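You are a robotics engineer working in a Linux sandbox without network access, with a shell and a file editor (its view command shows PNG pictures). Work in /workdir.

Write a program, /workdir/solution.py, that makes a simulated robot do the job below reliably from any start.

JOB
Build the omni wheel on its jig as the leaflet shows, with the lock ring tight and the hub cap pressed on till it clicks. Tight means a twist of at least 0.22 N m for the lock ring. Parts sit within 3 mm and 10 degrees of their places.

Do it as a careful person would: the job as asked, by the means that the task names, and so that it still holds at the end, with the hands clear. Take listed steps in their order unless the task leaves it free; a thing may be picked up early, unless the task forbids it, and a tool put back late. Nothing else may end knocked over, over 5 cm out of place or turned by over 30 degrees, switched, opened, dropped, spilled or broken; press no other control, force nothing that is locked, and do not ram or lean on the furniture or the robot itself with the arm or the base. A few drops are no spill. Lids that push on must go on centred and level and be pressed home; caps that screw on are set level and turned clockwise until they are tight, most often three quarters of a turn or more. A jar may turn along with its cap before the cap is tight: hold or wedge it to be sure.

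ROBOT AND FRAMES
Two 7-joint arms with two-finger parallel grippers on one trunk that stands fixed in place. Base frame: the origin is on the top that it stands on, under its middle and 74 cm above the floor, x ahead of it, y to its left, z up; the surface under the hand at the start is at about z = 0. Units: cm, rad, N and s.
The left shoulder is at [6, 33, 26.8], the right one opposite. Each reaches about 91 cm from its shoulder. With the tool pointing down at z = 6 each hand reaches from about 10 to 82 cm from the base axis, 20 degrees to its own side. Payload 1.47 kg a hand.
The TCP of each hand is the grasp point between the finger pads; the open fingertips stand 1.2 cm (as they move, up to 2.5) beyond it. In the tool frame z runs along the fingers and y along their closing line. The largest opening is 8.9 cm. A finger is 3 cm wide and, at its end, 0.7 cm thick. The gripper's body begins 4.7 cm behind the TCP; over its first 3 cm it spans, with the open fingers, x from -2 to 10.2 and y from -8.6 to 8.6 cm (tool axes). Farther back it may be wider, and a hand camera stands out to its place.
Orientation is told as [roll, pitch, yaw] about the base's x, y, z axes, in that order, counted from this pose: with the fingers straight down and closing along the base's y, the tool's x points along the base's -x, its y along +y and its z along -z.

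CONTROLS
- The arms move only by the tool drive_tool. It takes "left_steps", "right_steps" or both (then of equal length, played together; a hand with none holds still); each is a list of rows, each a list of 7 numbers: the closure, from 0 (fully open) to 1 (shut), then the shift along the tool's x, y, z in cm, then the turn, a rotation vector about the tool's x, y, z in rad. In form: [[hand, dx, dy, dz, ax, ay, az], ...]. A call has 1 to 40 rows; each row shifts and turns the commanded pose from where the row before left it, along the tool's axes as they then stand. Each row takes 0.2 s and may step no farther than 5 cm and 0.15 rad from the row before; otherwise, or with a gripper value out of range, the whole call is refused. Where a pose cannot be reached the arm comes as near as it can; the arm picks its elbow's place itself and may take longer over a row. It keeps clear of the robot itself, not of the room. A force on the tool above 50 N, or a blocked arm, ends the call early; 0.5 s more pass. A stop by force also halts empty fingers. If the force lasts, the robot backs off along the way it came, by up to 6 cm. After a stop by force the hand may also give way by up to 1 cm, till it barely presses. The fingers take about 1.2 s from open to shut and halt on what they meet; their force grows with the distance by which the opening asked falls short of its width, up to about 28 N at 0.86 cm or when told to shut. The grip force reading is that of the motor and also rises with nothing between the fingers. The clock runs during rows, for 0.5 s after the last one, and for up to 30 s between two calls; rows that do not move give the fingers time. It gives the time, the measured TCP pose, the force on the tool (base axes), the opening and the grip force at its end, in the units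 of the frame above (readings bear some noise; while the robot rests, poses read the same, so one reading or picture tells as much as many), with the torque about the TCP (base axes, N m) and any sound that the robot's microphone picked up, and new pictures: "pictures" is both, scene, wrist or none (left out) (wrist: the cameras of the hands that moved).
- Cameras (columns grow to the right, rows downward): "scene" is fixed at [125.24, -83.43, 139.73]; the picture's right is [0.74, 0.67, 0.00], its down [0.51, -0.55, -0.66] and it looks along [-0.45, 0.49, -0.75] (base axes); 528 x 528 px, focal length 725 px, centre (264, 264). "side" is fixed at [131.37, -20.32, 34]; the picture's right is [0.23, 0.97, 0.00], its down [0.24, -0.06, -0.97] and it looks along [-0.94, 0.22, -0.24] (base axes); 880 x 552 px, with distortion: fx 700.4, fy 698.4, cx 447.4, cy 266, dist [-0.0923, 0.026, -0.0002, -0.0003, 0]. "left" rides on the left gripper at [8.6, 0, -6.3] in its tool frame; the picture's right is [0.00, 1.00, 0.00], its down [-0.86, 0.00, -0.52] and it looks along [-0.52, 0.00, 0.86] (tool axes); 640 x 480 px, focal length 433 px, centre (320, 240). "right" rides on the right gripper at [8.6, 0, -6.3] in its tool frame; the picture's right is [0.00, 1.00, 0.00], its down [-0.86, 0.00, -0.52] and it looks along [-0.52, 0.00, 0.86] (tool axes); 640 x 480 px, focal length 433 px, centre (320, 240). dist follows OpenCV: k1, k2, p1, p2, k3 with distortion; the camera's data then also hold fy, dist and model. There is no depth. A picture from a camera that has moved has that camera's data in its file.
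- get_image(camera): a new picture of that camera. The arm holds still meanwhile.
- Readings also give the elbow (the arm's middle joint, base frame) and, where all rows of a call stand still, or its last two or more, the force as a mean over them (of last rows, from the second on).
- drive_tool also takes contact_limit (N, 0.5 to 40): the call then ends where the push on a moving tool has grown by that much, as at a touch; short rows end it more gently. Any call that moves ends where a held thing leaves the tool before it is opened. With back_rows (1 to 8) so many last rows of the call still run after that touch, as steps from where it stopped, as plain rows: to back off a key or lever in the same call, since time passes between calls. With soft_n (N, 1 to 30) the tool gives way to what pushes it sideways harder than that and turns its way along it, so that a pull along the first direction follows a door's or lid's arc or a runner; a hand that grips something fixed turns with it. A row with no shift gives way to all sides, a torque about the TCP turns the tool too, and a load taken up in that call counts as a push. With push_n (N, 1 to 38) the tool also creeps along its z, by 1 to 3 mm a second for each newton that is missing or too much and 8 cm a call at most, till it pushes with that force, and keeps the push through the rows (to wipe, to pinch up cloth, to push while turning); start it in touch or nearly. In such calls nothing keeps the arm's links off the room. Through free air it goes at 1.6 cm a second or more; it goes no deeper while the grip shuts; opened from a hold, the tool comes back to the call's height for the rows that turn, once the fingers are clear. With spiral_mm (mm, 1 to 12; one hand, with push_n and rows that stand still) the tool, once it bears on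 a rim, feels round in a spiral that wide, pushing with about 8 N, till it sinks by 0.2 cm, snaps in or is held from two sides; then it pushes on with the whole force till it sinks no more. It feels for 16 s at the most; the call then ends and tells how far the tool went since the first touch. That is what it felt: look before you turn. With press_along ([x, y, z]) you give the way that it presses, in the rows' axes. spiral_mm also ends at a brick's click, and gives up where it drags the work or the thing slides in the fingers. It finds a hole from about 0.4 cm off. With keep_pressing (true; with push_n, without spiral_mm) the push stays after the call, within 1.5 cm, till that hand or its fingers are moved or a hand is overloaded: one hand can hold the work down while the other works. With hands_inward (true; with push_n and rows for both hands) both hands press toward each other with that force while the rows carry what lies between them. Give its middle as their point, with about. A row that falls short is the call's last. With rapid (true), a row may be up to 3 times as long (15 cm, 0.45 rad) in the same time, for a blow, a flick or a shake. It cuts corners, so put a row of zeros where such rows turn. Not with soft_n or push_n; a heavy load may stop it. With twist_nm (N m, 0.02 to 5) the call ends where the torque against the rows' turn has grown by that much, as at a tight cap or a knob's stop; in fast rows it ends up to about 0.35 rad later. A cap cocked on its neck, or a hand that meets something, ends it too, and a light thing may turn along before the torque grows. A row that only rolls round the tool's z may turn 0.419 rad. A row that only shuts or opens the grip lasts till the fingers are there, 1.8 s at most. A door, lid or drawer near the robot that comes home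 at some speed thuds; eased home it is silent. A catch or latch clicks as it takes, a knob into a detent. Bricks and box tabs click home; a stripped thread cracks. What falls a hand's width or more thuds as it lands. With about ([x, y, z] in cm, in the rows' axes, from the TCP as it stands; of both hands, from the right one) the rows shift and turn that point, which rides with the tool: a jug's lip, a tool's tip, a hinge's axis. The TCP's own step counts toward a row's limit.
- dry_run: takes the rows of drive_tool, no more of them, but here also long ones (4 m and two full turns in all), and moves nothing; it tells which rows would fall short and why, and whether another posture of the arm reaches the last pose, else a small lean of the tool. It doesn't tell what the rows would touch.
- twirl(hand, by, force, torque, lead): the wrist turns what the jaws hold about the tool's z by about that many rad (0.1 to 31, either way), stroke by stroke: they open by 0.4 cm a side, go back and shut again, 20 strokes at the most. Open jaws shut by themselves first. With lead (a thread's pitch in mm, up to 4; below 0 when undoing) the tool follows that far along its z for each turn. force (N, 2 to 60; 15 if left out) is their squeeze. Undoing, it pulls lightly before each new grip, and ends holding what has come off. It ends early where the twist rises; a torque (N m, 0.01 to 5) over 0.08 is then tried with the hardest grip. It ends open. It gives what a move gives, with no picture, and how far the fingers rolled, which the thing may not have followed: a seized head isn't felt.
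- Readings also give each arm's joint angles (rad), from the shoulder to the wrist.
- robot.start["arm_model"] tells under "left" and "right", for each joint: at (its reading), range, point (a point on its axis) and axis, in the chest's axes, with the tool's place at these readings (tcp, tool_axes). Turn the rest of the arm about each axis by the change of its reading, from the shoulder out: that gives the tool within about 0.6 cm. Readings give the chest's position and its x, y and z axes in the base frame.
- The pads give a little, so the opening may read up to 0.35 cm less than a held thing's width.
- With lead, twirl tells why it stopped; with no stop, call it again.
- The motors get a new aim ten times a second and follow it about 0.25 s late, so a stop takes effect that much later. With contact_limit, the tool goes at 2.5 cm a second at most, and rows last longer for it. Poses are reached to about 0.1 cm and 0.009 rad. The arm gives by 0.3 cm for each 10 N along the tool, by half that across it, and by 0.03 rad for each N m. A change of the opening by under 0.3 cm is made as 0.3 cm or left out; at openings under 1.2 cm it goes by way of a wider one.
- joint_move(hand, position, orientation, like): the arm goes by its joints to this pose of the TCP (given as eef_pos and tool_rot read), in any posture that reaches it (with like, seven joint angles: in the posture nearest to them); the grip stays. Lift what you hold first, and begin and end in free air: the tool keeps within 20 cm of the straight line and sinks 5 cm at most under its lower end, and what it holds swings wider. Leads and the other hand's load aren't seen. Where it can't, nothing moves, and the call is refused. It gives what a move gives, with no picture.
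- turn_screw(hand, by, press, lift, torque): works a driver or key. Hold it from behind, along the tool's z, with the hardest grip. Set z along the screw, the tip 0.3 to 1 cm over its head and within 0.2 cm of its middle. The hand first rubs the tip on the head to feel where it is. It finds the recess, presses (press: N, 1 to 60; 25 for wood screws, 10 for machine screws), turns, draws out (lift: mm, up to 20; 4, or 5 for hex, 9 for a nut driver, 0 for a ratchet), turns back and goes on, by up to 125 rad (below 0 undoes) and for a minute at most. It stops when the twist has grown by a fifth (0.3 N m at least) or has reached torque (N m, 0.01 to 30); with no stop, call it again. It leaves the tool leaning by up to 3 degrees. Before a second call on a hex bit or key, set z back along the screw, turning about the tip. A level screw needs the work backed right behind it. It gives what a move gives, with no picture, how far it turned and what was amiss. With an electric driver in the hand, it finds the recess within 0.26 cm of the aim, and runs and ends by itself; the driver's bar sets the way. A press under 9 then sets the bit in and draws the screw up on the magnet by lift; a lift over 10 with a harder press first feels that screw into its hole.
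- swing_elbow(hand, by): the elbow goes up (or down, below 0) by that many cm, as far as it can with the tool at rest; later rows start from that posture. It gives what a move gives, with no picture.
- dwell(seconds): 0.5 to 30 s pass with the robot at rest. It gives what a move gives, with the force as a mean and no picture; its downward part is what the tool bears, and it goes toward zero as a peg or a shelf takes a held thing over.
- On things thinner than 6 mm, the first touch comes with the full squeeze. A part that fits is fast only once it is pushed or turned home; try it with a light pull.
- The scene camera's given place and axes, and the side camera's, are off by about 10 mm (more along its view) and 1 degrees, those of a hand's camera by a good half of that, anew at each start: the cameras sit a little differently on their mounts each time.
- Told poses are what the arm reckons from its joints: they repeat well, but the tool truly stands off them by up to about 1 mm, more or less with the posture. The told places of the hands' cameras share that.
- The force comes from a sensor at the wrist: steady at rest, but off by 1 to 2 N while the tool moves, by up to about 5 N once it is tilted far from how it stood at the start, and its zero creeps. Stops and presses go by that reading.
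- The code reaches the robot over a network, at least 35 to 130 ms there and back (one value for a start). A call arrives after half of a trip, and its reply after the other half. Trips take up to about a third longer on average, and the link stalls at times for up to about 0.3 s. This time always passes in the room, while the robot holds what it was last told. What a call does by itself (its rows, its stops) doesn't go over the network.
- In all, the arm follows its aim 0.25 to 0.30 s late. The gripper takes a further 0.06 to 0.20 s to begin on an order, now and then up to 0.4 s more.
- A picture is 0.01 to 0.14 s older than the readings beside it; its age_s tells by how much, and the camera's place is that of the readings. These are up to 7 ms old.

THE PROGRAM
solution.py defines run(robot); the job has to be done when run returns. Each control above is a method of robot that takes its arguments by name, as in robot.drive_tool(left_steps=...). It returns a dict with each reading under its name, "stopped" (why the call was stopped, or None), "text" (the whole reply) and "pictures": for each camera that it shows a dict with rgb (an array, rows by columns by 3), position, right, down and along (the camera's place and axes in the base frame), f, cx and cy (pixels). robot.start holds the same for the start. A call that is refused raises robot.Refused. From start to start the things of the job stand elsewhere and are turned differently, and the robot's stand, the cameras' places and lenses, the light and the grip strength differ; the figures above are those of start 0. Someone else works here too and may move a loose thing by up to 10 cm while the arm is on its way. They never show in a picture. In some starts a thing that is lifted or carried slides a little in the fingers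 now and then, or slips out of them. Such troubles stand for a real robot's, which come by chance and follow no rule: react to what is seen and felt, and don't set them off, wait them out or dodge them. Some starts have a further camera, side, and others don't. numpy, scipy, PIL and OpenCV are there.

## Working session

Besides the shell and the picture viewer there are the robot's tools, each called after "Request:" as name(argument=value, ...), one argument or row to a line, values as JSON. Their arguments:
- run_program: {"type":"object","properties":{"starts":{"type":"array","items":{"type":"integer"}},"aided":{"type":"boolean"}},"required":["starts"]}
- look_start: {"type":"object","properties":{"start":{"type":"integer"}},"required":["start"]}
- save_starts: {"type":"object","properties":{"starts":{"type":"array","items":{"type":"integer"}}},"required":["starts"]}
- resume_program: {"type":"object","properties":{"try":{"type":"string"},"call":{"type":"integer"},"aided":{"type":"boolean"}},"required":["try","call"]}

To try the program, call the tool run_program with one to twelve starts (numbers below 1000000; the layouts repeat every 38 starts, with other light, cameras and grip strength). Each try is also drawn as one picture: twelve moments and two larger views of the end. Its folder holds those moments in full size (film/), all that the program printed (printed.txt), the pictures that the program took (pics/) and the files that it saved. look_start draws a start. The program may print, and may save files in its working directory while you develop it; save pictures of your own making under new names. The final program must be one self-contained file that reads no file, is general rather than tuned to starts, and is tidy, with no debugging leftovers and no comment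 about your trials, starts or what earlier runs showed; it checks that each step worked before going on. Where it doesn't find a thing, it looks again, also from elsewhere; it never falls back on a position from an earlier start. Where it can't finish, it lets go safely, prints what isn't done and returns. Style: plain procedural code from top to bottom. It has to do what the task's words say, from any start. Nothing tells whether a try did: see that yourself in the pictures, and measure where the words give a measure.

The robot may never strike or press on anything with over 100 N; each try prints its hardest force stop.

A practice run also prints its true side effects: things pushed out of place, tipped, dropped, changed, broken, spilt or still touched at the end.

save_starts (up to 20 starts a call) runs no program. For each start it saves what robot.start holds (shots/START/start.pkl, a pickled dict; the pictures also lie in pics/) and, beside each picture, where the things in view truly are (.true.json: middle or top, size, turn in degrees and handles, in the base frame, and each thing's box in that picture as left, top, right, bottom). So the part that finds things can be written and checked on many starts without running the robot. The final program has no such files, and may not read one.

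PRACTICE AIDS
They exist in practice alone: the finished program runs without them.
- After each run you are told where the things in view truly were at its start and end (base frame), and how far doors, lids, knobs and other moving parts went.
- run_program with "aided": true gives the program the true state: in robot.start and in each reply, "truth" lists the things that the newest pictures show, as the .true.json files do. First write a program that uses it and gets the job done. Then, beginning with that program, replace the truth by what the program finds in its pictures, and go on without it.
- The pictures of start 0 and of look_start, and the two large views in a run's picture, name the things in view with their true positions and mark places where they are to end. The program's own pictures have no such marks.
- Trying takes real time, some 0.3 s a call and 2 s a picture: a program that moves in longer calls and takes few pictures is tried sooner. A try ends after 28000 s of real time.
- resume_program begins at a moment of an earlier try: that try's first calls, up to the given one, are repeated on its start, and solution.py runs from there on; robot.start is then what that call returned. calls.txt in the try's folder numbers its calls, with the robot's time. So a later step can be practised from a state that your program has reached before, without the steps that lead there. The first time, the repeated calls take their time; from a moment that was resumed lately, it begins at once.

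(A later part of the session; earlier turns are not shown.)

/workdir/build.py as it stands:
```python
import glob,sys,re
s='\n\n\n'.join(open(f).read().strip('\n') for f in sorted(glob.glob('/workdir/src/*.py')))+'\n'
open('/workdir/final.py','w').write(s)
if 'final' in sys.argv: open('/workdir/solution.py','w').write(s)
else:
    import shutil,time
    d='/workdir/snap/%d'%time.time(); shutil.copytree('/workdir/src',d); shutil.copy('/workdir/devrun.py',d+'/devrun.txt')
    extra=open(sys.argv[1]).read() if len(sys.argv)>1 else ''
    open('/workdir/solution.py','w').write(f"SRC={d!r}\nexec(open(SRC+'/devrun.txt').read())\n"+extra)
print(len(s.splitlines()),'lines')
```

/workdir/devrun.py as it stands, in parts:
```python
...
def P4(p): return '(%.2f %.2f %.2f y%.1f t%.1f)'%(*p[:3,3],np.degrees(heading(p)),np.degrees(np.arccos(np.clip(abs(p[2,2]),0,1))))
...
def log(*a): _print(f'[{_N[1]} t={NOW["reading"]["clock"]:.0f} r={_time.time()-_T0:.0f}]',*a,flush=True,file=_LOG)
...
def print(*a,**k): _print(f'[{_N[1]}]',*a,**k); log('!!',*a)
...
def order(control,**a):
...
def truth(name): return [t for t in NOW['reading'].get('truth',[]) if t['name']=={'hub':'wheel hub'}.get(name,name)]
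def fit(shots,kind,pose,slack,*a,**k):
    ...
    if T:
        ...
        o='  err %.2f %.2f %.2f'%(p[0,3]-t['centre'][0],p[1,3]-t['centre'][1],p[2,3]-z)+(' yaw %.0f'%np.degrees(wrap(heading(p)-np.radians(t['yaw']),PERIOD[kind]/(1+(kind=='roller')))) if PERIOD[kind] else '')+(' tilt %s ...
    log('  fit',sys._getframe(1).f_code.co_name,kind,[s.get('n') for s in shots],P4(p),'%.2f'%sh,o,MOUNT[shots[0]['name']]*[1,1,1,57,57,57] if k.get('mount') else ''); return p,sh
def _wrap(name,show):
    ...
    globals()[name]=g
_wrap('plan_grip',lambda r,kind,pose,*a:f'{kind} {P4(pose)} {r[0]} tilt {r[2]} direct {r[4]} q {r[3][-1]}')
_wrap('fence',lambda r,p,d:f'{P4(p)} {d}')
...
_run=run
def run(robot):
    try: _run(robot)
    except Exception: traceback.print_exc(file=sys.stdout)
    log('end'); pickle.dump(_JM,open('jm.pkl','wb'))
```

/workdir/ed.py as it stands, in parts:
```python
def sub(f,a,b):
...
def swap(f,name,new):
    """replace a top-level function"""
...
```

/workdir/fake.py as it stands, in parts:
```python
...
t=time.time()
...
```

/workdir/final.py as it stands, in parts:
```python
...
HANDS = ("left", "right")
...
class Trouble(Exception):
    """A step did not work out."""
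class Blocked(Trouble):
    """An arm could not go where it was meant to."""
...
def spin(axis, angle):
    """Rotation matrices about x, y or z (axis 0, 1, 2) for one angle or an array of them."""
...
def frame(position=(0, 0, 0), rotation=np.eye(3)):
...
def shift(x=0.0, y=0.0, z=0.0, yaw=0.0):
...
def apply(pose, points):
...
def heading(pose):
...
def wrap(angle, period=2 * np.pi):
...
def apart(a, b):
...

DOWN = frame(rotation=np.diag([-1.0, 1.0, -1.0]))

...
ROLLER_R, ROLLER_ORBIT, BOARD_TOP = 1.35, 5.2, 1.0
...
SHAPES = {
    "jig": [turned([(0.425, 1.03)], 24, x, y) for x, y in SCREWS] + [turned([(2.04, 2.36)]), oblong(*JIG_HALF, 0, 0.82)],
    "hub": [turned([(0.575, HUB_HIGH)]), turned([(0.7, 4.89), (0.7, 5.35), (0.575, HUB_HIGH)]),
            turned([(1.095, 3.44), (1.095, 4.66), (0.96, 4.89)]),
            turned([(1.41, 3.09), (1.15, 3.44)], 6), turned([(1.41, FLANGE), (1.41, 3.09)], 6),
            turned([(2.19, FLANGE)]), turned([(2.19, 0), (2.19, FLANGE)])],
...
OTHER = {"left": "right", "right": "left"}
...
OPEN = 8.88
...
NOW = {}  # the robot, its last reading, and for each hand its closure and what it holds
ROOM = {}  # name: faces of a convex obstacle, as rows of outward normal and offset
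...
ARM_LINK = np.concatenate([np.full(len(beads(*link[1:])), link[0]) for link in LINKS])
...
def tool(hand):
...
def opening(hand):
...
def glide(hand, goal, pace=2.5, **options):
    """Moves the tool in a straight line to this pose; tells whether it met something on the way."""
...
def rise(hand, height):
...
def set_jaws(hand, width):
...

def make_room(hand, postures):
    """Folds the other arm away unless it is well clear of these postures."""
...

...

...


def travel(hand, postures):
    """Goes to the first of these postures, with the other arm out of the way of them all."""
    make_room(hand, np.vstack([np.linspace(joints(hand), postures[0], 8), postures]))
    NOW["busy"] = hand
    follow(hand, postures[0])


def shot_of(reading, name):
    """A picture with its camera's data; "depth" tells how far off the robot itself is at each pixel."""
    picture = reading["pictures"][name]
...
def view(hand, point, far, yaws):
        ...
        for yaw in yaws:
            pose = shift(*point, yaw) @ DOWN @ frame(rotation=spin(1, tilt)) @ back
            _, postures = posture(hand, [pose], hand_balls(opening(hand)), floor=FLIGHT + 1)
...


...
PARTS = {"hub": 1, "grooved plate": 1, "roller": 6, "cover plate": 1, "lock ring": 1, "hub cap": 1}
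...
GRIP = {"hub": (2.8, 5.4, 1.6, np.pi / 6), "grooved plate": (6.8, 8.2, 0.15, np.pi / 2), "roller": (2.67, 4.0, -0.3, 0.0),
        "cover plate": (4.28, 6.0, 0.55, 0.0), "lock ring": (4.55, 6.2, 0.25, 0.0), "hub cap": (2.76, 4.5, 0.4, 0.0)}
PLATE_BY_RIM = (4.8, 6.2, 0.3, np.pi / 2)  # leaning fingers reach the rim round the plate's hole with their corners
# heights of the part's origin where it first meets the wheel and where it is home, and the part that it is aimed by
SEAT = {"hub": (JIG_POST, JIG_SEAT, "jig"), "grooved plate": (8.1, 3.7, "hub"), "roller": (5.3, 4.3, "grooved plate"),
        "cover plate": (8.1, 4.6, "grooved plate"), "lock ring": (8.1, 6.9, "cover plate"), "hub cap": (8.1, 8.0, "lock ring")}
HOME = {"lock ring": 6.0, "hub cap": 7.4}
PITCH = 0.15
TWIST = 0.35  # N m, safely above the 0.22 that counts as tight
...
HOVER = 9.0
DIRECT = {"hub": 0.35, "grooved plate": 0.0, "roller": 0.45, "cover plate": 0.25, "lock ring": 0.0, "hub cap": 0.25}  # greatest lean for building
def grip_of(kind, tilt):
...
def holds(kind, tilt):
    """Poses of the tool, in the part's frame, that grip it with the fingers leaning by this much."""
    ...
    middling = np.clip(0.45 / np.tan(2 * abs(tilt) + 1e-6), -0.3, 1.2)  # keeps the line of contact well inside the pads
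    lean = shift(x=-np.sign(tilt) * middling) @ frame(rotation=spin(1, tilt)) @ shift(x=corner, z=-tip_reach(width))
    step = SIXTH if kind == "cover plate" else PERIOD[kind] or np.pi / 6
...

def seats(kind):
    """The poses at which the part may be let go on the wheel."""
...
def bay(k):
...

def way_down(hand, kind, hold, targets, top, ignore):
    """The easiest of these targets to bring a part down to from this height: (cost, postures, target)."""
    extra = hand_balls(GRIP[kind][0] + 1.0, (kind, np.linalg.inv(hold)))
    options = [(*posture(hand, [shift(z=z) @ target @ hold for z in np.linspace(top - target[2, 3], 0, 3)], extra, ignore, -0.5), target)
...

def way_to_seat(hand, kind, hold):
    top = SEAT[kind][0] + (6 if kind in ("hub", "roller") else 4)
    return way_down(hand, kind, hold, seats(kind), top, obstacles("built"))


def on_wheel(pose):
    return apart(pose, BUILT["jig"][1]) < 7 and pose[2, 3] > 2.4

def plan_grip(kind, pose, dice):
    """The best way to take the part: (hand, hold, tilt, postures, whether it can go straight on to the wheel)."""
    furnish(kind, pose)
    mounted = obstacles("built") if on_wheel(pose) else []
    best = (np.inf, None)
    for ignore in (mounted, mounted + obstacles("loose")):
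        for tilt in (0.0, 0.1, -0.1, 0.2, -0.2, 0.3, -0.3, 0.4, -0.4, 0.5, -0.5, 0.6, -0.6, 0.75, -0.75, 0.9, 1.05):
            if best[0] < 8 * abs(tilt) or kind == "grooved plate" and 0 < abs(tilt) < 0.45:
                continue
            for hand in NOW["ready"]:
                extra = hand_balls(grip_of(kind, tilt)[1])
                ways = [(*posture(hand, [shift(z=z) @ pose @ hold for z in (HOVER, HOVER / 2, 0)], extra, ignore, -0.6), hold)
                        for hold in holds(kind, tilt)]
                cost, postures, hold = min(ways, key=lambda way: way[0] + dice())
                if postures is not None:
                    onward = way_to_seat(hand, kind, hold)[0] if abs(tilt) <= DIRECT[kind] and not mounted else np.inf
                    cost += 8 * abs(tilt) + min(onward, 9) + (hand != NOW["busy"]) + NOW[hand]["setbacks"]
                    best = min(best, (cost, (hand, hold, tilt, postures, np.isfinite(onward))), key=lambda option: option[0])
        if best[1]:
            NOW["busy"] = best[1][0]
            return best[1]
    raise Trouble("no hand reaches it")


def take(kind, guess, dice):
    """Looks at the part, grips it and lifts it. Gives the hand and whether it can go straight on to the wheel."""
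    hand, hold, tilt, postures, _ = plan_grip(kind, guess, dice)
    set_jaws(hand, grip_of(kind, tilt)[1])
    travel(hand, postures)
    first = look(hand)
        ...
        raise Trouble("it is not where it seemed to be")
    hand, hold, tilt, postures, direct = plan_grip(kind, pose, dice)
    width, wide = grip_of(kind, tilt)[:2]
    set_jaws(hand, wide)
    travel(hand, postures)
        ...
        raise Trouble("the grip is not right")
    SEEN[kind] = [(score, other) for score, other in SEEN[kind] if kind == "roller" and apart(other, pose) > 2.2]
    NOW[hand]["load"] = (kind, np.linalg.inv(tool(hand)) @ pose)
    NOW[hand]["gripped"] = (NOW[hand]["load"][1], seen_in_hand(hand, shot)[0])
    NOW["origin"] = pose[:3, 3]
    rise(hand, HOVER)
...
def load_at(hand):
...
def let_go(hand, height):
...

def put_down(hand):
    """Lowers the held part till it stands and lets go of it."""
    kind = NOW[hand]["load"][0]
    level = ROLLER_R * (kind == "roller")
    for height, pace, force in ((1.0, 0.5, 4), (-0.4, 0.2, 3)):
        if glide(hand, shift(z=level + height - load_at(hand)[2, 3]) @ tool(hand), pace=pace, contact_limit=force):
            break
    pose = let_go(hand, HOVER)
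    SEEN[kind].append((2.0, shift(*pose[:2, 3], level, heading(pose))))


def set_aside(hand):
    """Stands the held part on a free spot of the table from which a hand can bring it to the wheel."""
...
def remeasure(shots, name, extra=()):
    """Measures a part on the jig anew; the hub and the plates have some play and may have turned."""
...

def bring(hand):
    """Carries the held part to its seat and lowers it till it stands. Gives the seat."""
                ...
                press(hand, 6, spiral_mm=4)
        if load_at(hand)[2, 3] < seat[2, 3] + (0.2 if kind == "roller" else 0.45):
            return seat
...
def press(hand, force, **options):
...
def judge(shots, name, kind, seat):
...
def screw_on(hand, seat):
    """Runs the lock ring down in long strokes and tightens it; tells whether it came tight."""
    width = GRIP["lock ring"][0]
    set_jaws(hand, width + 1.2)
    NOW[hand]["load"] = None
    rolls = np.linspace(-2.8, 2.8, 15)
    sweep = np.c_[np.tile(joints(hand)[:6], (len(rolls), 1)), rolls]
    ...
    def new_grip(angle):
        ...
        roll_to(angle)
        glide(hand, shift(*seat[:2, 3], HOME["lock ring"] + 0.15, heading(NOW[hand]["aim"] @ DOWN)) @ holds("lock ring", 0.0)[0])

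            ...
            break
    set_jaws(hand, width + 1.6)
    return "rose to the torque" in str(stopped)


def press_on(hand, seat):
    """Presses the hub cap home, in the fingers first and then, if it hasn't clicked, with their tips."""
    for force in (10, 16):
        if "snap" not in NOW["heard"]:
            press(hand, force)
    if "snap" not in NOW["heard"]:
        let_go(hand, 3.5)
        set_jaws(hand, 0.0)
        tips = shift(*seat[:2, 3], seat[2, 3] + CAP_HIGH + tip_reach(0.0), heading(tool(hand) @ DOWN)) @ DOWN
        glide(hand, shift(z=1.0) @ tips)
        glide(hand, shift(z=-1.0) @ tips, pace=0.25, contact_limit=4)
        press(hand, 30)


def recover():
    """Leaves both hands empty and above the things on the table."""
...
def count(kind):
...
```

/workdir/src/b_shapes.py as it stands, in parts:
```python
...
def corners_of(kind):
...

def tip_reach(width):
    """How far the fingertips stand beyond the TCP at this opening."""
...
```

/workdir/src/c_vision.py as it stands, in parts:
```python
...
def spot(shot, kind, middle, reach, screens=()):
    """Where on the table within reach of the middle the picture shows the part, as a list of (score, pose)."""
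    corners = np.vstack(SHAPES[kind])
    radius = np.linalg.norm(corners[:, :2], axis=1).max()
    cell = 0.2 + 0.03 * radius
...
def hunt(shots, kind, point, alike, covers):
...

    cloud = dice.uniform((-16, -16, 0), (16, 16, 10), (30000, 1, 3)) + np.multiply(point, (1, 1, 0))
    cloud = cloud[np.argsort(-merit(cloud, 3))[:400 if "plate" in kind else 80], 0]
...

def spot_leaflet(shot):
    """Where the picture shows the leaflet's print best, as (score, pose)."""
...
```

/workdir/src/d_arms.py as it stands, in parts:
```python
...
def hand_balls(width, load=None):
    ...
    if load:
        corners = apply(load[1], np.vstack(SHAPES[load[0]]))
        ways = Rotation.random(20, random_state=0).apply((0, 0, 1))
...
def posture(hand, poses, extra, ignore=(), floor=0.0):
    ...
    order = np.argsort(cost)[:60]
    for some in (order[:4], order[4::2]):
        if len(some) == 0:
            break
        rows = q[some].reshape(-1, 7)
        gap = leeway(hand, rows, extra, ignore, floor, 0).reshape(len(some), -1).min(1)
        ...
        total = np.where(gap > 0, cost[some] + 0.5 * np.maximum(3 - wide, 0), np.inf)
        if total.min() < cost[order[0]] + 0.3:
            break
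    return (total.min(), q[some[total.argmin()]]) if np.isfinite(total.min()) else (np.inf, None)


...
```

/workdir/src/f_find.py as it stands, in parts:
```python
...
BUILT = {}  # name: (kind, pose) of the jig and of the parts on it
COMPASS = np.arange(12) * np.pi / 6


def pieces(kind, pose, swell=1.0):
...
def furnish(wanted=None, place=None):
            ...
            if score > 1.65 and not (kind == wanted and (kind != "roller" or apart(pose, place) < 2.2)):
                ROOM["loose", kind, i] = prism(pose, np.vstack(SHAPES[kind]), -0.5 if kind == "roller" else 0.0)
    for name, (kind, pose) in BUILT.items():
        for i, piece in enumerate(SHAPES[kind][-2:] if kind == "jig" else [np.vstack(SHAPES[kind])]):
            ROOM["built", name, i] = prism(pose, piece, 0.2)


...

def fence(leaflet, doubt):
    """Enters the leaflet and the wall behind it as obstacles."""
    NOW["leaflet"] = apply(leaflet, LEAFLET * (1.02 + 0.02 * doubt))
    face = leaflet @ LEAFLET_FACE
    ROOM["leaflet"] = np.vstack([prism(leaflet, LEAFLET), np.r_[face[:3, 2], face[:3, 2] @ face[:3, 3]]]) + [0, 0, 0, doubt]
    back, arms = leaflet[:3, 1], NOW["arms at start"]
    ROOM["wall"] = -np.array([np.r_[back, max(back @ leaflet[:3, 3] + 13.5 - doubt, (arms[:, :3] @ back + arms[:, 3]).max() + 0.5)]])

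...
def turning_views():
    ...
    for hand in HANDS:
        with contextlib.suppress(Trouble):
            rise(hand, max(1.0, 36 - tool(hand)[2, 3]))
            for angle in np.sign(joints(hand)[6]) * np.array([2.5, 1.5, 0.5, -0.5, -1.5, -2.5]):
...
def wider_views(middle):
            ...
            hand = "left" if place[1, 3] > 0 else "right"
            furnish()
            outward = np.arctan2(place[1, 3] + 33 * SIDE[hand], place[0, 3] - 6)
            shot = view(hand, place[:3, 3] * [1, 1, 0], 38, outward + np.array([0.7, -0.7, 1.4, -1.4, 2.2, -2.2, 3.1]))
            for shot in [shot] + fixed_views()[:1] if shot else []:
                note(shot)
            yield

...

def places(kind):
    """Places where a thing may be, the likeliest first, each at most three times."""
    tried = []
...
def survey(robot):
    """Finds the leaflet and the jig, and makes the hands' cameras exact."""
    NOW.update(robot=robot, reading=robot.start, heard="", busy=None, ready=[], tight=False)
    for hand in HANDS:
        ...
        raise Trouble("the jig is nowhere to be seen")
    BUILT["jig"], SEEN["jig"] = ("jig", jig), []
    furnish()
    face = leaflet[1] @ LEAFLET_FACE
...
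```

View /tmp/a.png

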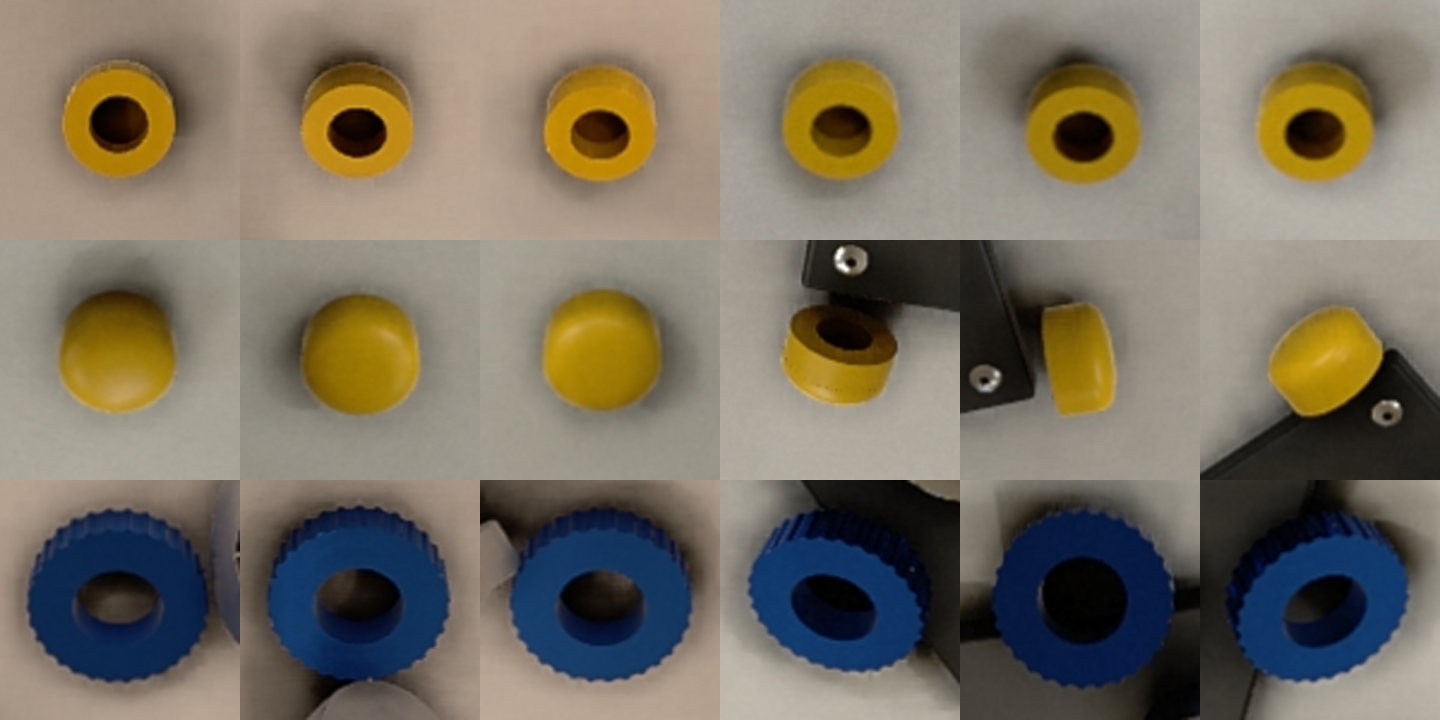

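```bash
cd /workdir; cp -r src /tmp/src_before_recovery; cat > /tmp/e3.py <<'E'
from ed import *
import re,glob
# ---- small helpers
sub('a','''DOWN = frame(rotation=np.diag([-1.0, 1.0, -1.0]))''','''def leaning(angle):
    return frame(rotation=spin(1, angle))


DOWN = frame(rotation=np.diag([-1.0, 1.0, -1.0]))''')
sub('b','''def tip_reach(width):''','''def lowest(kind, pose):
    return apply(pose, corners_of(kind))[:, 2].min()


def turned_over(kind, pose):
    return pose @ shift(*middle_of(kind)) @ leaning(np.pi) @ shift(*-middle_of(kind))


def tip_reach(width):''')
sub('c','''def spot_leaflet(shot):''','''def bore_shows(shots, cap):
    """Whether the pictures show the cap's dark bore at its open end rather than at its dome."""
    votes = 0.0
    for shot in shots:
        facing = (cap[:3, 3] - camera(shot)[:3, 3]) @ cap[:3, 2] / distance(shot, cap[:3, 3])
        inner, outer = (sample(tint(shot, "metal"), project(shot, apply(cap, turned([(r, 1.35 * (facing < 0))]))[None])).mean()
                        for r in (0.3, 1.05))
        votes += facing * (0.75 - inner / (outer + 0.01))
    return votes > 0


def spot_leaflet(shot):''')
# ---- arms
sub('d','''    for some in (order[:4], order[4::2]):
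        if len(some) == 0:
            break
        rows''','''    best = (np.inf, None)
    for some in (order[:4], order[4::2]):
        if len(some) == 0 or best[0] < cost[order[0]] + 0.3:
            break
        rows''')
sub('d','''        if total.min() < cost[order[0]] + 0.3:
            break
    return (total.min(), q[some[total.argmin()]]) if np.isfinite(total.min()) else (np.inf, None)
''','''        if total.min() < best[0]:
            best = (total.min(), q[some[total.argmin()]])
    return best
''')
sub('d','corners = apply(load[1], np.vstack(SHAPES[load[0]]))','corners = apply(load[1], corners_of(load[0]))')
swap('e','follow','''
def hop(hand, q, stride):
    """Moves by the joints in legs no longer than the stride; a leg that the robot refuses is cut shorter."""
    start = joints(hand)
    for leg in np.linspace(start, q, int(np.abs(q - start)[:6].max() / stride) + 2 + 2 * (stride < 0.5))[1:]:
        pose = tool_at(hand, leg)
        angles = Rotation.from_matrix((pose @ DOWN)[:3, :3]).as_euler("xyz")
        try:
            order("joint_move", hand=hand, position=pose[:3, 3].tolist(), orientation=angles.tolist(), like=leg.tolist())
        except Blocked:
            if stride < 0.5:
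                raise
            hop(hand, leg, 0.3)
        if NOW["reading"]["stopped"]:
            raise Blocked(NOW["reading"]["stopped"])
        NOW[hand]["aim"] = pose


def follow(hand, goal):
    for point in route(hand, goal, hand_balls(opening(hand), NOW[hand]["load"])):
        hop(hand, point, 0.9)
''')
swap('e','make_room','''
def folds(hand):
    return np.array([(q1, q2, 0, q4, 0, np.pi - q2 - q4, 1.6 * np.sign(joints(hand)[6])) for q1 in np.arange(-2.4, 2.41, 0.2)
                     for q2, q4 in ((-0.45, 1.1), (-0.45, 1.75), (-0.1, 2.0), (0.2, 1.8))])


def make_room(hand, postures):
    """Folds the other arm away unless it is well clear of these postures and of the way there; gives the gap at them."""
    other = OTHER[hand]
    areas = [arm_balls(hand, q, hand_balls(OPEN))[:2] for q in (postures, np.linspace(joints(hand), postures[0], 8))]

    def gaps(q):
        return np.array([gap_between(*area, standing(other, q)[ARM_LINK >= 2]).min() for area in areas])

    def room(q):
        there, on_the_way = gaps(q)
        return min(there, 7) + min(there, on_the_way, 14)

    if gaps(joints(other)).min() < 6:
        options = folds(other)[leeway(other, folds(other), hand_balls(OPEN), floor=12) > 1]
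        merit = np.array([room(q) + 0.1 * min(apart(tool_at(other, q), tool_at(hand, postures[-1])), 70)
                          - 1.5 * np.abs(q - joints(other))[:6].sum() for q in options])
        for q in options[np.argsort(-merit)[:6]]:
            if room(q) > room(joints(other)) + 1:
                with contextlib.suppress(Blocked):
                    follow(other, q)
                    break
    return gaps(joints(other))[0]
''')
swap('e','travel','''
def travel(hand, postures):
    """Goes to the first of these postures, with the other arm out of the way of them all."""
    NOW["busy"] = hand
    if make_room(hand, postures) < 3.5:  # this arm may itself be what hems the other one in
        make_room(OTHER[hand], folds(OTHER[hand])[::4])
        make_room(hand, postures)
    follow(hand, postures[0])
''')
sub('e','DOWN @ frame(rotation=spin(1, tilt)) @ back','DOWN @ leaning(tilt) @ back')
sub('e','''                with contextlib.suppress(Trouble):
                    travel(hand, postures)''','''                with contextlib.suppress(Blocked):
                    travel(hand, postures)''')
# ---- finding
sub('f','''                ROOM["loose", kind, i] = prism(pose, np.vstack(SHAPES[kind]), -0.5 if kind == "roller" else 0.0)
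''','''                ROOM["loose", kind, i] = prism(pose, corners_of(kind), -0.5 if kind == "roller" else 0.0)
''')
sub('f','''        for i, piece in enumerate(SHAPES[kind][-2:] if kind == "jig" else [np.vstack(SHAPES[kind])]):
            ROOM["built", name, i] = prism(pose, piece, 0.2)
''','''        for top in {piece[:, 2].max() for piece in SHAPES[kind]} - {0.0}:
            ROOM["built", name, top] = prism(pose, np.vstack([piece for piece in SHAPES[kind] if piece[:, 2].max() == top]), 0.2)
''')
sub('f','''def places(kind):
    """Places where a thing may be, the likeliest first, each at most three times."""''','''def resting(kind, pose):
    """Whether the part stands upright on the table, or a roller lies level on the table or its board."""
    levels = ROLLER_R + np.array([0, BOARD_TOP]) if kind == "roller" else np.zeros(1)
    return np.abs(pose[2, 3] - levels).min() < 0.35 and pose[2, 2] > (0.96 if kind == "hub cap" else 0.997)


def remember(kind, pose):
    """Notes a place at which the part is to be looked for first."""
    if resting(kind, pose):
        pose = shift(*pose[:2, 3], pose[2, 3] * (kind == "roller"), heading(pose))
    SEEN[kind].append((4.0, pose))


def forget(kind, pose):
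    SEEN[kind] = [(score, other) for score, other in SEEN[kind] if kind == "roller" and apart(other, pose) > 2.2]


def doubt(kind, place):
    """Marks what was seen at this place as perhaps lying askew, by raising it off the table."""
    SEEN[kind] = [(score, shift(*pose[:2, 3], ASKEW) if apart(pose, place) < 2.2 and resting(kind, pose) else pose)
                  for score, pose in SEEN[kind]]


def examine(kind, guess):
    """The pose, in any attitude, of a part that has fallen near the guess."""
    known = [("roller", pose) for score, pose in SEEN["roller"] if score > 1.65 and resting("roller", pose)]
    alike = screens_for(kind) + [piece for part in known if kind == "roller" for piece in pieces(*part, 1.2)]
    first = point = np.r_[guess[:2, 3], 2.0]
    for _ in range(6):
        shots = views_round(point, 38 if point is first else 24)
        for shot in shots:
            note(shot)
        score, pose = hunt(shots, kind, point, alike, hiding())
        if score < 0.15:
            break
        pose, share = polish(shots, kind, pose, hiding())
        middle = apply(pose, middle_of(kind))
        if point is first or np.linalg.norm(middle - point) > 5:
            point = middle
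        elif share < 0.45:
            alike, point = alike + pieces(kind, pose, 1.3), first
        elif kind == "roller":
            return shift(*middle, heading(pose)) @ leaning(-np.arcsin(pose[2, 0]))
        elif kind == "hub cap" and not bore_shows(shots, pose):
            return fit(shots, kind, turned_over(kind, pose), freedom(kind, 0.5, 0.5, 0.1), hiding())[0]
        else:  # the ring and the grooved plate look alike from both sides
            upward = {"lock ring": guess[:3, 2] + [0, 0, 0.5], "grooved plate": np.array([0, 0, 1])}.get(kind, pose[:3, 2])
            return pose if pose[:3, 2] @ upward > 0 else turned_over(kind, pose)
    raise Trouble("it is not to be seen there")


def places(kind):
    """Places where a thing may be, the likeliest first; a place counts for less each time that it is tried."""''')
sub('f','''COMPASS = np.arange(12) * np.pi / 6
''','''COMPASS = np.arange(12) * np.pi / 6
ASKEW = 3.0  # the height noted for a part whose attitude is not known
''')
sub('f','ready=[], tight=False)','ready=[])')
sub('f','''    BUILT["jig"], SEEN["jig"] = ("jig", jig), []
''','''    BUILT["jig"], SEEN["jig"], NOW["origin"] = ("jig", jig), [], jig
''')
sub('f','def fence(leaflet, doubt):','def fence(leaflet, margin):')
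s=open('src/f_find.py').read()
s=s.replace('0.02 * doubt','0.02 * margin').replace('[0, 0, 0, doubt]','[0, 0, 0, margin]').replace('13.5 - doubt','13.5 - margin'); open('src/f_find.py','w').write(s)
sub('c','''    corners = np.vstack(SHAPES[kind])
    radius''','''    corners = corners_of(kind)
    radius''')
sub('c','dice.uniform((-16, -16, 0), (16, 16, 10), (30000, 1, 3))','dice.uniform((-reach, -reach, 0), (reach, reach, 10), (32000, 1, 3))')
sub('c','''    cloud = dice.uniform(''','''    reach = 0.55 * distance(shots[0], np.array(point))
    cloud = dice.uniform(''')
# ---- job
sub('g','''PLATE_BY_RIM =''','''ROUND = {"hub": (4.38, 0.6), "lock ring": (4.55, 0.56), "hub cap": (2.76, 0.56)}  # width and height of the band that is gripped after a fall
PLATE_BY_RIM =''')
sub('g','@ frame(rotation=spin(1, tilt)) @ shift(x=corner','@ leaning(tilt) @ shift(x=corner')
sub('g','''def seats(kind):''','''def upright_lean(load):
    """The lean of the tool at which a load so held stands upright."""
    return np.arctan2(load[0, 2], -load[2, 2])


def righting_holds(kind, pose):
    """Holds on a round part in any attitude, with the closing line level, so that leaning the tool turns the part upright."""
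    width, height = ROUND[kind]
    centre, axis = apply(pose, (0, 0, height)), pose[:3, 2]
    room = centre[2] - lowest(kind, pose) - 0.12
    deep = np.clip(room - 0.3, 0.3, 0.6)
    for yaw in COMPASS if abs(axis[2]) > 0.97 else np.arctan2(axis[1], axis[0]) + np.array([0, np.pi]):
        for lean in (0.0, 0.25, -0.25, 0.5, -0.5, 0.75, 1.05):
            aside = np.sign(lean) * np.clip(1.5 - (room - deep * np.cos(lean)) / max(abs(np.sin(lean)), 0.01), -0.3, 1.25)
            hold = np.linalg.inv(pose) @ shift(*centre, yaw) @ DOWN @ leaning(lean) @ shift(x=aside, z=deep - tip_reach(width))
            needed = upright_lean(np.linalg.inv(hold))
            left = abs(needed - np.clip(needed, -0.5, 1.05))
            yield 8 * max(left - 0.45, 0) + 6 * (left > 1.7) + 2 * abs(lean), (width, width + 1.7), [hold], False


def grips(kind, pose):
    """The ways to take a part, the best first: (cost, width and opening, holds, whether it can be built in so held)."""
    if kind in ROUND and not resting(kind, pose):
        return sorted(righting_holds(kind, pose), key=lambda grip: grip[0])
    tilts = (0.0, 0.1, -0.1, 0.2, -0.2, 0.3, -0.3, 0.4, -0.4, 0.5, -0.5, 0.6, -0.6, 0.75, -0.75, 0.9, 1.05)
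    return [(8 * abs(tilt), grip_of(kind, tilt)[:2], holds(kind, tilt), abs(tilt) <= DIRECT[kind] and resting(kind, pose))
            for tilt in tilts if kind != "grooved plate" or not 0 < abs(tilt) < 0.45]


def seats(kind):''')
swap('g','way_down','''
def way_down(hand, kind, hold, targets, height, ignore):
    """The easiest of these targets to bring a part down to from this far above: (cost, postures, target)."""
    extra = hand_balls(GRIP[kind][1], (kind, np.linalg.inv(hold)))
    options = [(*posture(hand, [shift(z=z) @ target @ hold for z in (height, height / 2, 0)], extra, ignore, -0.5), target)
               for target in targets]
    return min(options, key=lambda option: option[0])
'''.replace('GRIP[kind][1]','GRIP[kind][0] + 1.0'))
swap('g','way_to_seat','''
def way_to_seat(hand, kind, hold):
    top = SEAT[kind][0] + (6 if kind in ("hub", "roller") else 4)
    return way_down(hand, kind, hold, seats(kind), top - seats(kind)[0][2, 3], obstacles("built"))
''')
swap('g','on_wheel','')
swap('g','plan_grip','''
def plan_grip(kind, pose, dice):
    """The best way to take the part: (hand, hold, width and opening, postures, whether it can go straight on to the wheel)."""
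    furnish(kind, pose)
    back = frame(HOVER / 2 * (np.eye(3) if kind in ROUND else pose)[:3, 2]) @ pose
    passes = [[], obstacles("loose")]
    if not resting(kind, pose):
        low = [name for name in obstacles("built") if ROOM[name][-1, 3] < apply(pose, middle_of(kind))[2]]
        passes = [low, low + passes[1], [name for name in obstacles("built") if name[1] != "hub"] + low + passes[1]]
    best = (np.inf, None)
    for ignore in passes:
        for price, jaws, options, buildable in grips(kind, pose):
            for hand in NOW["ready"] if price < best[0] else ():
                ways = [(*posture(hand, [at @ hold for at in (shift(z=HOVER / 2) @ back, back, pose)], hand_balls(jaws[1]), ignore, -0.6), hold)
                        for hold in options]
                cost, postures, hold = min(ways, key=lambda way: way[0] + dice())
                if postures is not None:
                    onward = min(way_to_seat(hand, kind, hold)[0], 9) if buildable else 9 * resting(kind, pose)
                    cost += price + onward + dice() + (hand != NOW["busy"]) + NOW[hand]["setbacks"]
                    best = min(best, (cost, (hand, hold, jaws, postures, onward < 9)), key=lambda option: option[0])
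        if best[1]:
            NOW["busy"] = best[1][0]
            return best[1]
    raise Trouble("no hand reaches it")
''')
sub('g','''    hand, hold, tilt, postures, _ = plan_grip(kind, guess, dice)
    set_jaws(hand, grip_of(kind, tilt)[1])
''','''    hand, _, (_, wide), postures, _ = plan_grip(kind, guess, dice)
    set_jaws(hand, wide)
''')
sub('g','''    hand, hold, tilt, postures, direct = plan_grip(kind, pose, dice)
    width, wide = grip_of(kind, tilt)[:2]
''','''    hand, hold, (width, wide), postures, direct = plan_grip(kind, pose, dice)
''')
sub('g','''    SEEN[kind] = [(score, other) for score, other in SEEN[kind] if kind == "roller" and apart(other, pose) > 2.2]
''','''    forget(kind, pose)
''')
sub('g','NOW["origin"] = pose[:3, 3]','NOW["origin"] = pose')
swap('g','put_down','''
def put_down(hand):
    """Lowers the held part till it stands and lets go of it."""
    kind = NOW[hand]["load"][0]
    for height, pace, force in ((1.5, 0.5, 4), (-0.4, 0.2, 3)):
        if glide(hand, shift(z=height - lowest(kind, load_at(hand))) @ tool(hand), pace=pace, contact_limit=force):
            break
    remember(kind, let_go(hand, HOVER))
''')
swap('g','set_aside','''
def free_spots(kind, here):
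    """Free spots on the table between the arms, the jig and where the part came from, the handiest first."""
    furnish()
    jig = BUILT["jig"][1]
    room = 3.5 + np.linalg.norm(corners_of(kind)[:, :2], axis=1).max()
    corners = np.array([NOW["origin"][:2, 3], jig[:2, 3], (14, -33), (14, 33)])
    spots = np.c_[np.random.default_rng(0).dirichlet([0.6, 1, 0.4, 0.4], 300) @ corners, np.full(300, 0.5)]
    gaps = np.min([gap_to(faces, spots[:, None], 0) - 4 * (name in ("leaflet", *HANDS)) for name, faces in ROOM.items()], 0)
    spots = spots[(gaps > room) & (np.linalg.norm(spots, axis=1) > 12 + room)]
    return spots[np.argsort(np.linalg.norm(spots - jig[:3, 3], axis=1) + 0.3 * np.linalg.norm(spots - here[:3, 3], axis=1))][:60, :2]


def set_aside(hand):
    """Stands the held part, as nearly upright as may be, on a free spot from which a hand can bring it to the wheel."""
    kind, load = NOW[hand]["load"]
    hold, plain = np.linalg.inv(load), holds(kind, 0.0)[0]
    lean = upright_lean(load)
    if abs(lean - np.clip(lean, -0.5, 1.05)) > 1.8:  # it can't even be stood on its edge, so it is laid down flat
        lean = wrap(lean + np.pi)
    builders = [other for other in NOW["ready"] if way_to_seat(other, kind, plain)[0] < 5]
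    for lean in dict.fromkeys(np.clip(lean, [-0.75, -0.5, -0.3], [1.05, 0.85, 0.6])):
        rest = DOWN @ leaning(lean) @ load
        rest[:3, 3] = 0
        fingers = apply(rest @ hold, np.vstack(finger_shapes(opening(hand))))
        rest[2, 3] = -min(lowest(kind, rest), fingers[:, 2].min())
        for x, y in free_spots(kind, load_at(hand)):
            cost, postures, target = way_down(hand, kind, hold, [shift(x, y, 0, yaw) @ rest for yaw in COMPASS], HOVER, ())
            uprights = [shift(x, y, ROLLER_R * (kind == "roller"), heading(target) + yaw) for yaw in (0, np.pi)]
            if cost < 3 + 3 * abs(lean) and any(way_down(other, kind, plain, uprights, HOVER, ())[0] < 3.5 for other in builders):
                travel(hand, postures)
                glide(hand, shift(z=3.8) @ target @ hold)
                return put_down(hand)
    raise Trouble("there is no free spot for it")


def retrieve(kind, guess, dice):
    """Finds a part that has fallen or lies askew and, unless it stands well on the table, stands it there."""
    pose = examine(kind, guess)
    forget(kind, pose)
    remember(kind, pose)
    if resting(kind, pose):
        return
    hand, hold, (width, wide), postures, _ = plan_grip(kind, pose, dice)
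    ROOM["loose", kind] = prism(pose, corners_of(kind))
    set_jaws(hand, wide)
    travel(hand, postures)
    if glide(hand, tool_at(hand, postures[1]), contact_limit=5):
        raise Trouble("the fingers met something")
    glide(hand, pose @ hold, contact_limit=5)
    set_jaws(hand, width - 1.3)
    if abs(opening(hand) - width) > 0.4:
        raise Trouble("the grip is not right")
    forget(kind, pose)
    NOW[hand]["load"] = (kind, np.linalg.inv(tool(hand)) @ pose)
    hold, axis = np.linalg.inv(NOW[hand]["load"][1]), BUILT["hub" if "hub" in BUILT else "jig"][1]
    if apart(pose, axis) < 1.2 and pose[2, 2] > 0.7 and kind != "roller":  # cocked, it would draw the hub up with it
        glide(hand, shift(*axis[:2, 3], pose[2, 3] + 0.4, heading(pose)) @ hold, contact_limit=8)
    elif "plate" in kind and pose[2, 2] < 0.7:
        glide(hand, pose @ shift(z=1.5) @ hold, contact_limit=8)
    if glide(hand, shift(z=HOVER + 1) @ tool(hand), contact_limit=12):
        remember(kind, let_go(hand, 3))
        raise Trouble("it is caught on something")
    set_aside(hand)
''')
sub('g','''        if load_at(hand)[2, 3] < seat[2, 3] + (0.2 if''','''        if kind == "lock ring" and load_at(hand)[2, 3] < height - 0.3:
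            NOW[hand]["load"] = (kind, turned_over(kind, NOW[hand]["load"][1]))
            raise Trouble("the thread doesn't take it this way up")
        if load_at(hand)[2, 3] < seat[2, 3] + (0.2 if''')
swap('g','inspect','''
def inspect(kind):
    """Looks over the wheel from three sides and notes which parts of this kind are home, and which lie askew on it."""
    _, height, under = SEAT[kind]
    height = HOME.get(kind, height)
    shots = views_round((*BUILT[under][1][:2, 3], height + 1), 20)
    if kind == "roller":
        remeasure(shots, under)
    base = BUILT[under][1]
    spots = {(kind, k): bay(k) for k in range(6)} if kind == "roller" else {kind: shift(*base[:2, 3], height, heading(base))}
    for name, seat in spots.items():
        pose, home = judge(shots, name, kind, seat)
        was_home = BUILT.pop(name, None)
        if home:
            BUILT[name] = (kind, seat if kind == "roller" else shift(*pose[:2, 3], height, heading(pose)))
        elif was_home or pose is not None:
            remember(kind, seat)
''')
sub('g','''    width = GRIP["lock ring"][0]
    set_jaws(hand, width + 1.2)
    NOW[hand]["load"] = None
''','''    width, hold = GRIP["lock ring"][0], holds("lock ring", 0.0)[0]
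    set_jaws(hand, width + 1.2)
    if not NOW[hand]["load"]:
        seat = go_over_seat(hand, "lock ring", hold)
        glide(hand, seat @ hold)
    NOW[hand]["load"] = None
''')
sub('g','''heading(NOW[hand]["aim"] @ DOWN)) @ holds("lock ring", 0.0)[0])''','''heading(NOW[hand]["aim"] @ DOWN)) @ hold)''')
sub('g','''    set_jaws(hand, width + 1.6)
    return "rose to the torque" in str(stopped)
''','''    set_jaws(hand, width + 1.6)
    rise(hand, 6)
    return "rose to the torque" in str(stopped)


def tighten(hand, seat):
    """Screws the lock ring on. Once it has been turned it is never pulled at, for the whole wheel would come with it."""
    for _ in range(3):
        try:
            if screw_on(hand, seat):
                inspect("lock ring")
                if count("lock ring"):
                    return
        except Trouble as trouble:
            print(f"lock ring: {trouble}")
            recover()
    raise Trouble("the lock ring doesn't come tight on its seat")
''')
sub('g','''def bring(hand):''','''def go_over_seat(hand, kind, hold):
    furnish()
    _, postures, seat = way_to_seat(hand, kind, hold)
    if postures is None:
        raise Blocked("the hand can't reach the seat")
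    travel(hand, postures)
    return seat


def bring(hand):''')
sub('g','''    furnish()
    _, postures, seat = way_to_seat(hand, kind, np.linalg.inv(load))
    if postures is None:
        raise Trouble("the hand can't reach the seat")
    travel(hand, postures)
    for _ in range(3):''','''    seat = go_over_seat(hand, kind, np.linalg.inv(load))
    for _ in range(3):''')
sub('g','''        press(hand, 30)
''','''        press(hand, 30)
    if "snap" in NOW["heard"]:
        BUILT["hub cap"] = ("hub cap", shift(*seat[:2, 3], HOME["hub cap"]))
''')
sub('g','''            kind = NOW[hand]["load"][0]
            SEEN[kind].append((2.0, shift(*load_at(hand)[:2, 3], ROLLER_R * (kind == "roller"))))
''','''            remember(NOW[hand]["load"][0], frame((*load_at(hand)[:2, 3], ASKEW), load_at(hand)[:3, :3]))
''')
swap('g','mount','''
def due():
    """The kinds of part that are still to go on, in their order."""
    return [kind for kind, number in PARTS.items() if count(kind) < number]


def mount(kind):
    """Fetches one part of this kind and builds it in, trying again where a step fails."""
    dice, before = np.random.default_rng(len(BUILT)), count(kind)
    for hand in HANDS:
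        NOW[hand]["setbacks"] = 0
    for attempt, guess in zip(range(24), places(kind)):
        carried, seat = False, None
        try:
            if not resting(kind, guess):
                retrieve(kind, guess, lambda: dice.uniform(0, 0.3 * attempt))
                if kind in STRUCK:
                    inspect(STRUCK[kind])
            else:
                hand, carried = take(kind, guess, lambda: dice.uniform(0, 0.3 * attempt))
                NOW["heard"] = ""
                seat = bring(hand) if carried else set_aside(hand)
                if carried and kind == "hub cap":
                    press_on(hand, seat)
                if carried and kind != "lock ring":
                    let_go(hand, 6) if NOW[hand]["load"] else rise(hand, 6)
        except Trouble as trouble:
            print(f"{kind}: {trouble}")
            if isinstance(trouble, Blocked):
                NOW[NOW["busy"]]["setbacks"] += 5
            else:
                doubt(kind, guess)
            recover()
        if kind == "lock ring" and seat is not None:
            tighten(hand, seat)
        elif carried and count(kind) == before:
            inspect(kind)
        if count(kind) > before:
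            SEEN[kind] = [(score, pose) for score, pose in SEEN[kind] if kind == "roller" and resting(kind, pose)]
        elif seat is not None:
            print(f"{kind}: it isn't home")
            remember(kind, seat)
        if count(kind) > before or due()[0] != kind:
            return
    raise Trouble(f"the {kind} could not be put on")
''')
sub('g','''PITCH = 0.15''','''STRUCK = {"grooved plate": "hub", "roller": "roller", "cover plate": "roller"}  # what a part may knock loose as it falls
PITCH = 0.15''')
swap('g','run','''
def run(robot):
    try:
        survey(robot)
        for _ in range(3 * sum(PARTS.values())):
            if due():
                mount(due()[0])
    except Trouble as trouble:
        print(f"Stopped: {trouble}.")
    recover()
    for hand in HANDS:
        if tool(hand)[2, 3] < 20:
            with contextlib.suppress(Trouble):
                rise(hand, 22 - tool(hand)[2, 3])
    print(f"Not put on: {', '.join(due())}." if due() else "The wheel is built.")
''')
sub('devrun.py','''{r[0]} tilt {r[2]} direct''','''{r[0]} lean {upright_lean(np.linalg.inv(r[1])):.2f} direct''')
sub('devrun.py','''    log('  fit',sys''','''    if sys._getframe(1).f_code.co_name!='polish': log('  fit',sys''')
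sub('devrun.py','''_wrap('fence\'''','''def TR(kind,p):
    m=apply(p,middle_of(kind)); T=sorted(truth(kind),key=lambda t:np.linalg.norm(m-t['centre']))
    return f"mid {m} tilt {np.degrees(np.arccos(np.clip(p[2,2],-1,1))):.0f} truth {[(t['centre'],t['tilt']) for t in T[:1]]}"
_wrap('hunt',lambda r,s,k,*a:f'{k} {r[0]:.2f} {TR(k,r[1])}')
_wrap('polish',lambda r,s,k,*a:f'{k} {[x["n"] for x in s]} {r[1]:.2f} {TR(k,r[0])}')
_wrap('examine',lambda r,k,*a:f'{k} {TR(k,r)}')
_wrap('let_go',lambda r,h,*a:f'{P4(r)} up {r[2,2]:.2f} tool {P4(tool(h))}')
_wrap('fence\'''')
E
PYTHONPATH=. python3 /tmp/e3.py && python3 build.py && python3 lint.py; cat fake.py
```

```text
1694 lines
shadows places in hunt
shadows count in beads
shadows tool in solve
shadows order in posture
shadows due in spare
shadows count in rows_to
unused {'beads'}
long lines 12
# quick syntax/flow check without the simulator
from dev import *
import dev,time
st=start(0)
class R:
    start=st
    class Refused(Exception): pass
    def __getattr__(s,k): raise KeyboardInterrupt(k)
t=time.time()
try: survey(R())
except KeyboardInterrupt as e: print('first call',e,time.time()-t)
for k,v in SEEN.items(): print(k,[(round(s,2),p[:2,3].round(0)) for s,p in v])
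```

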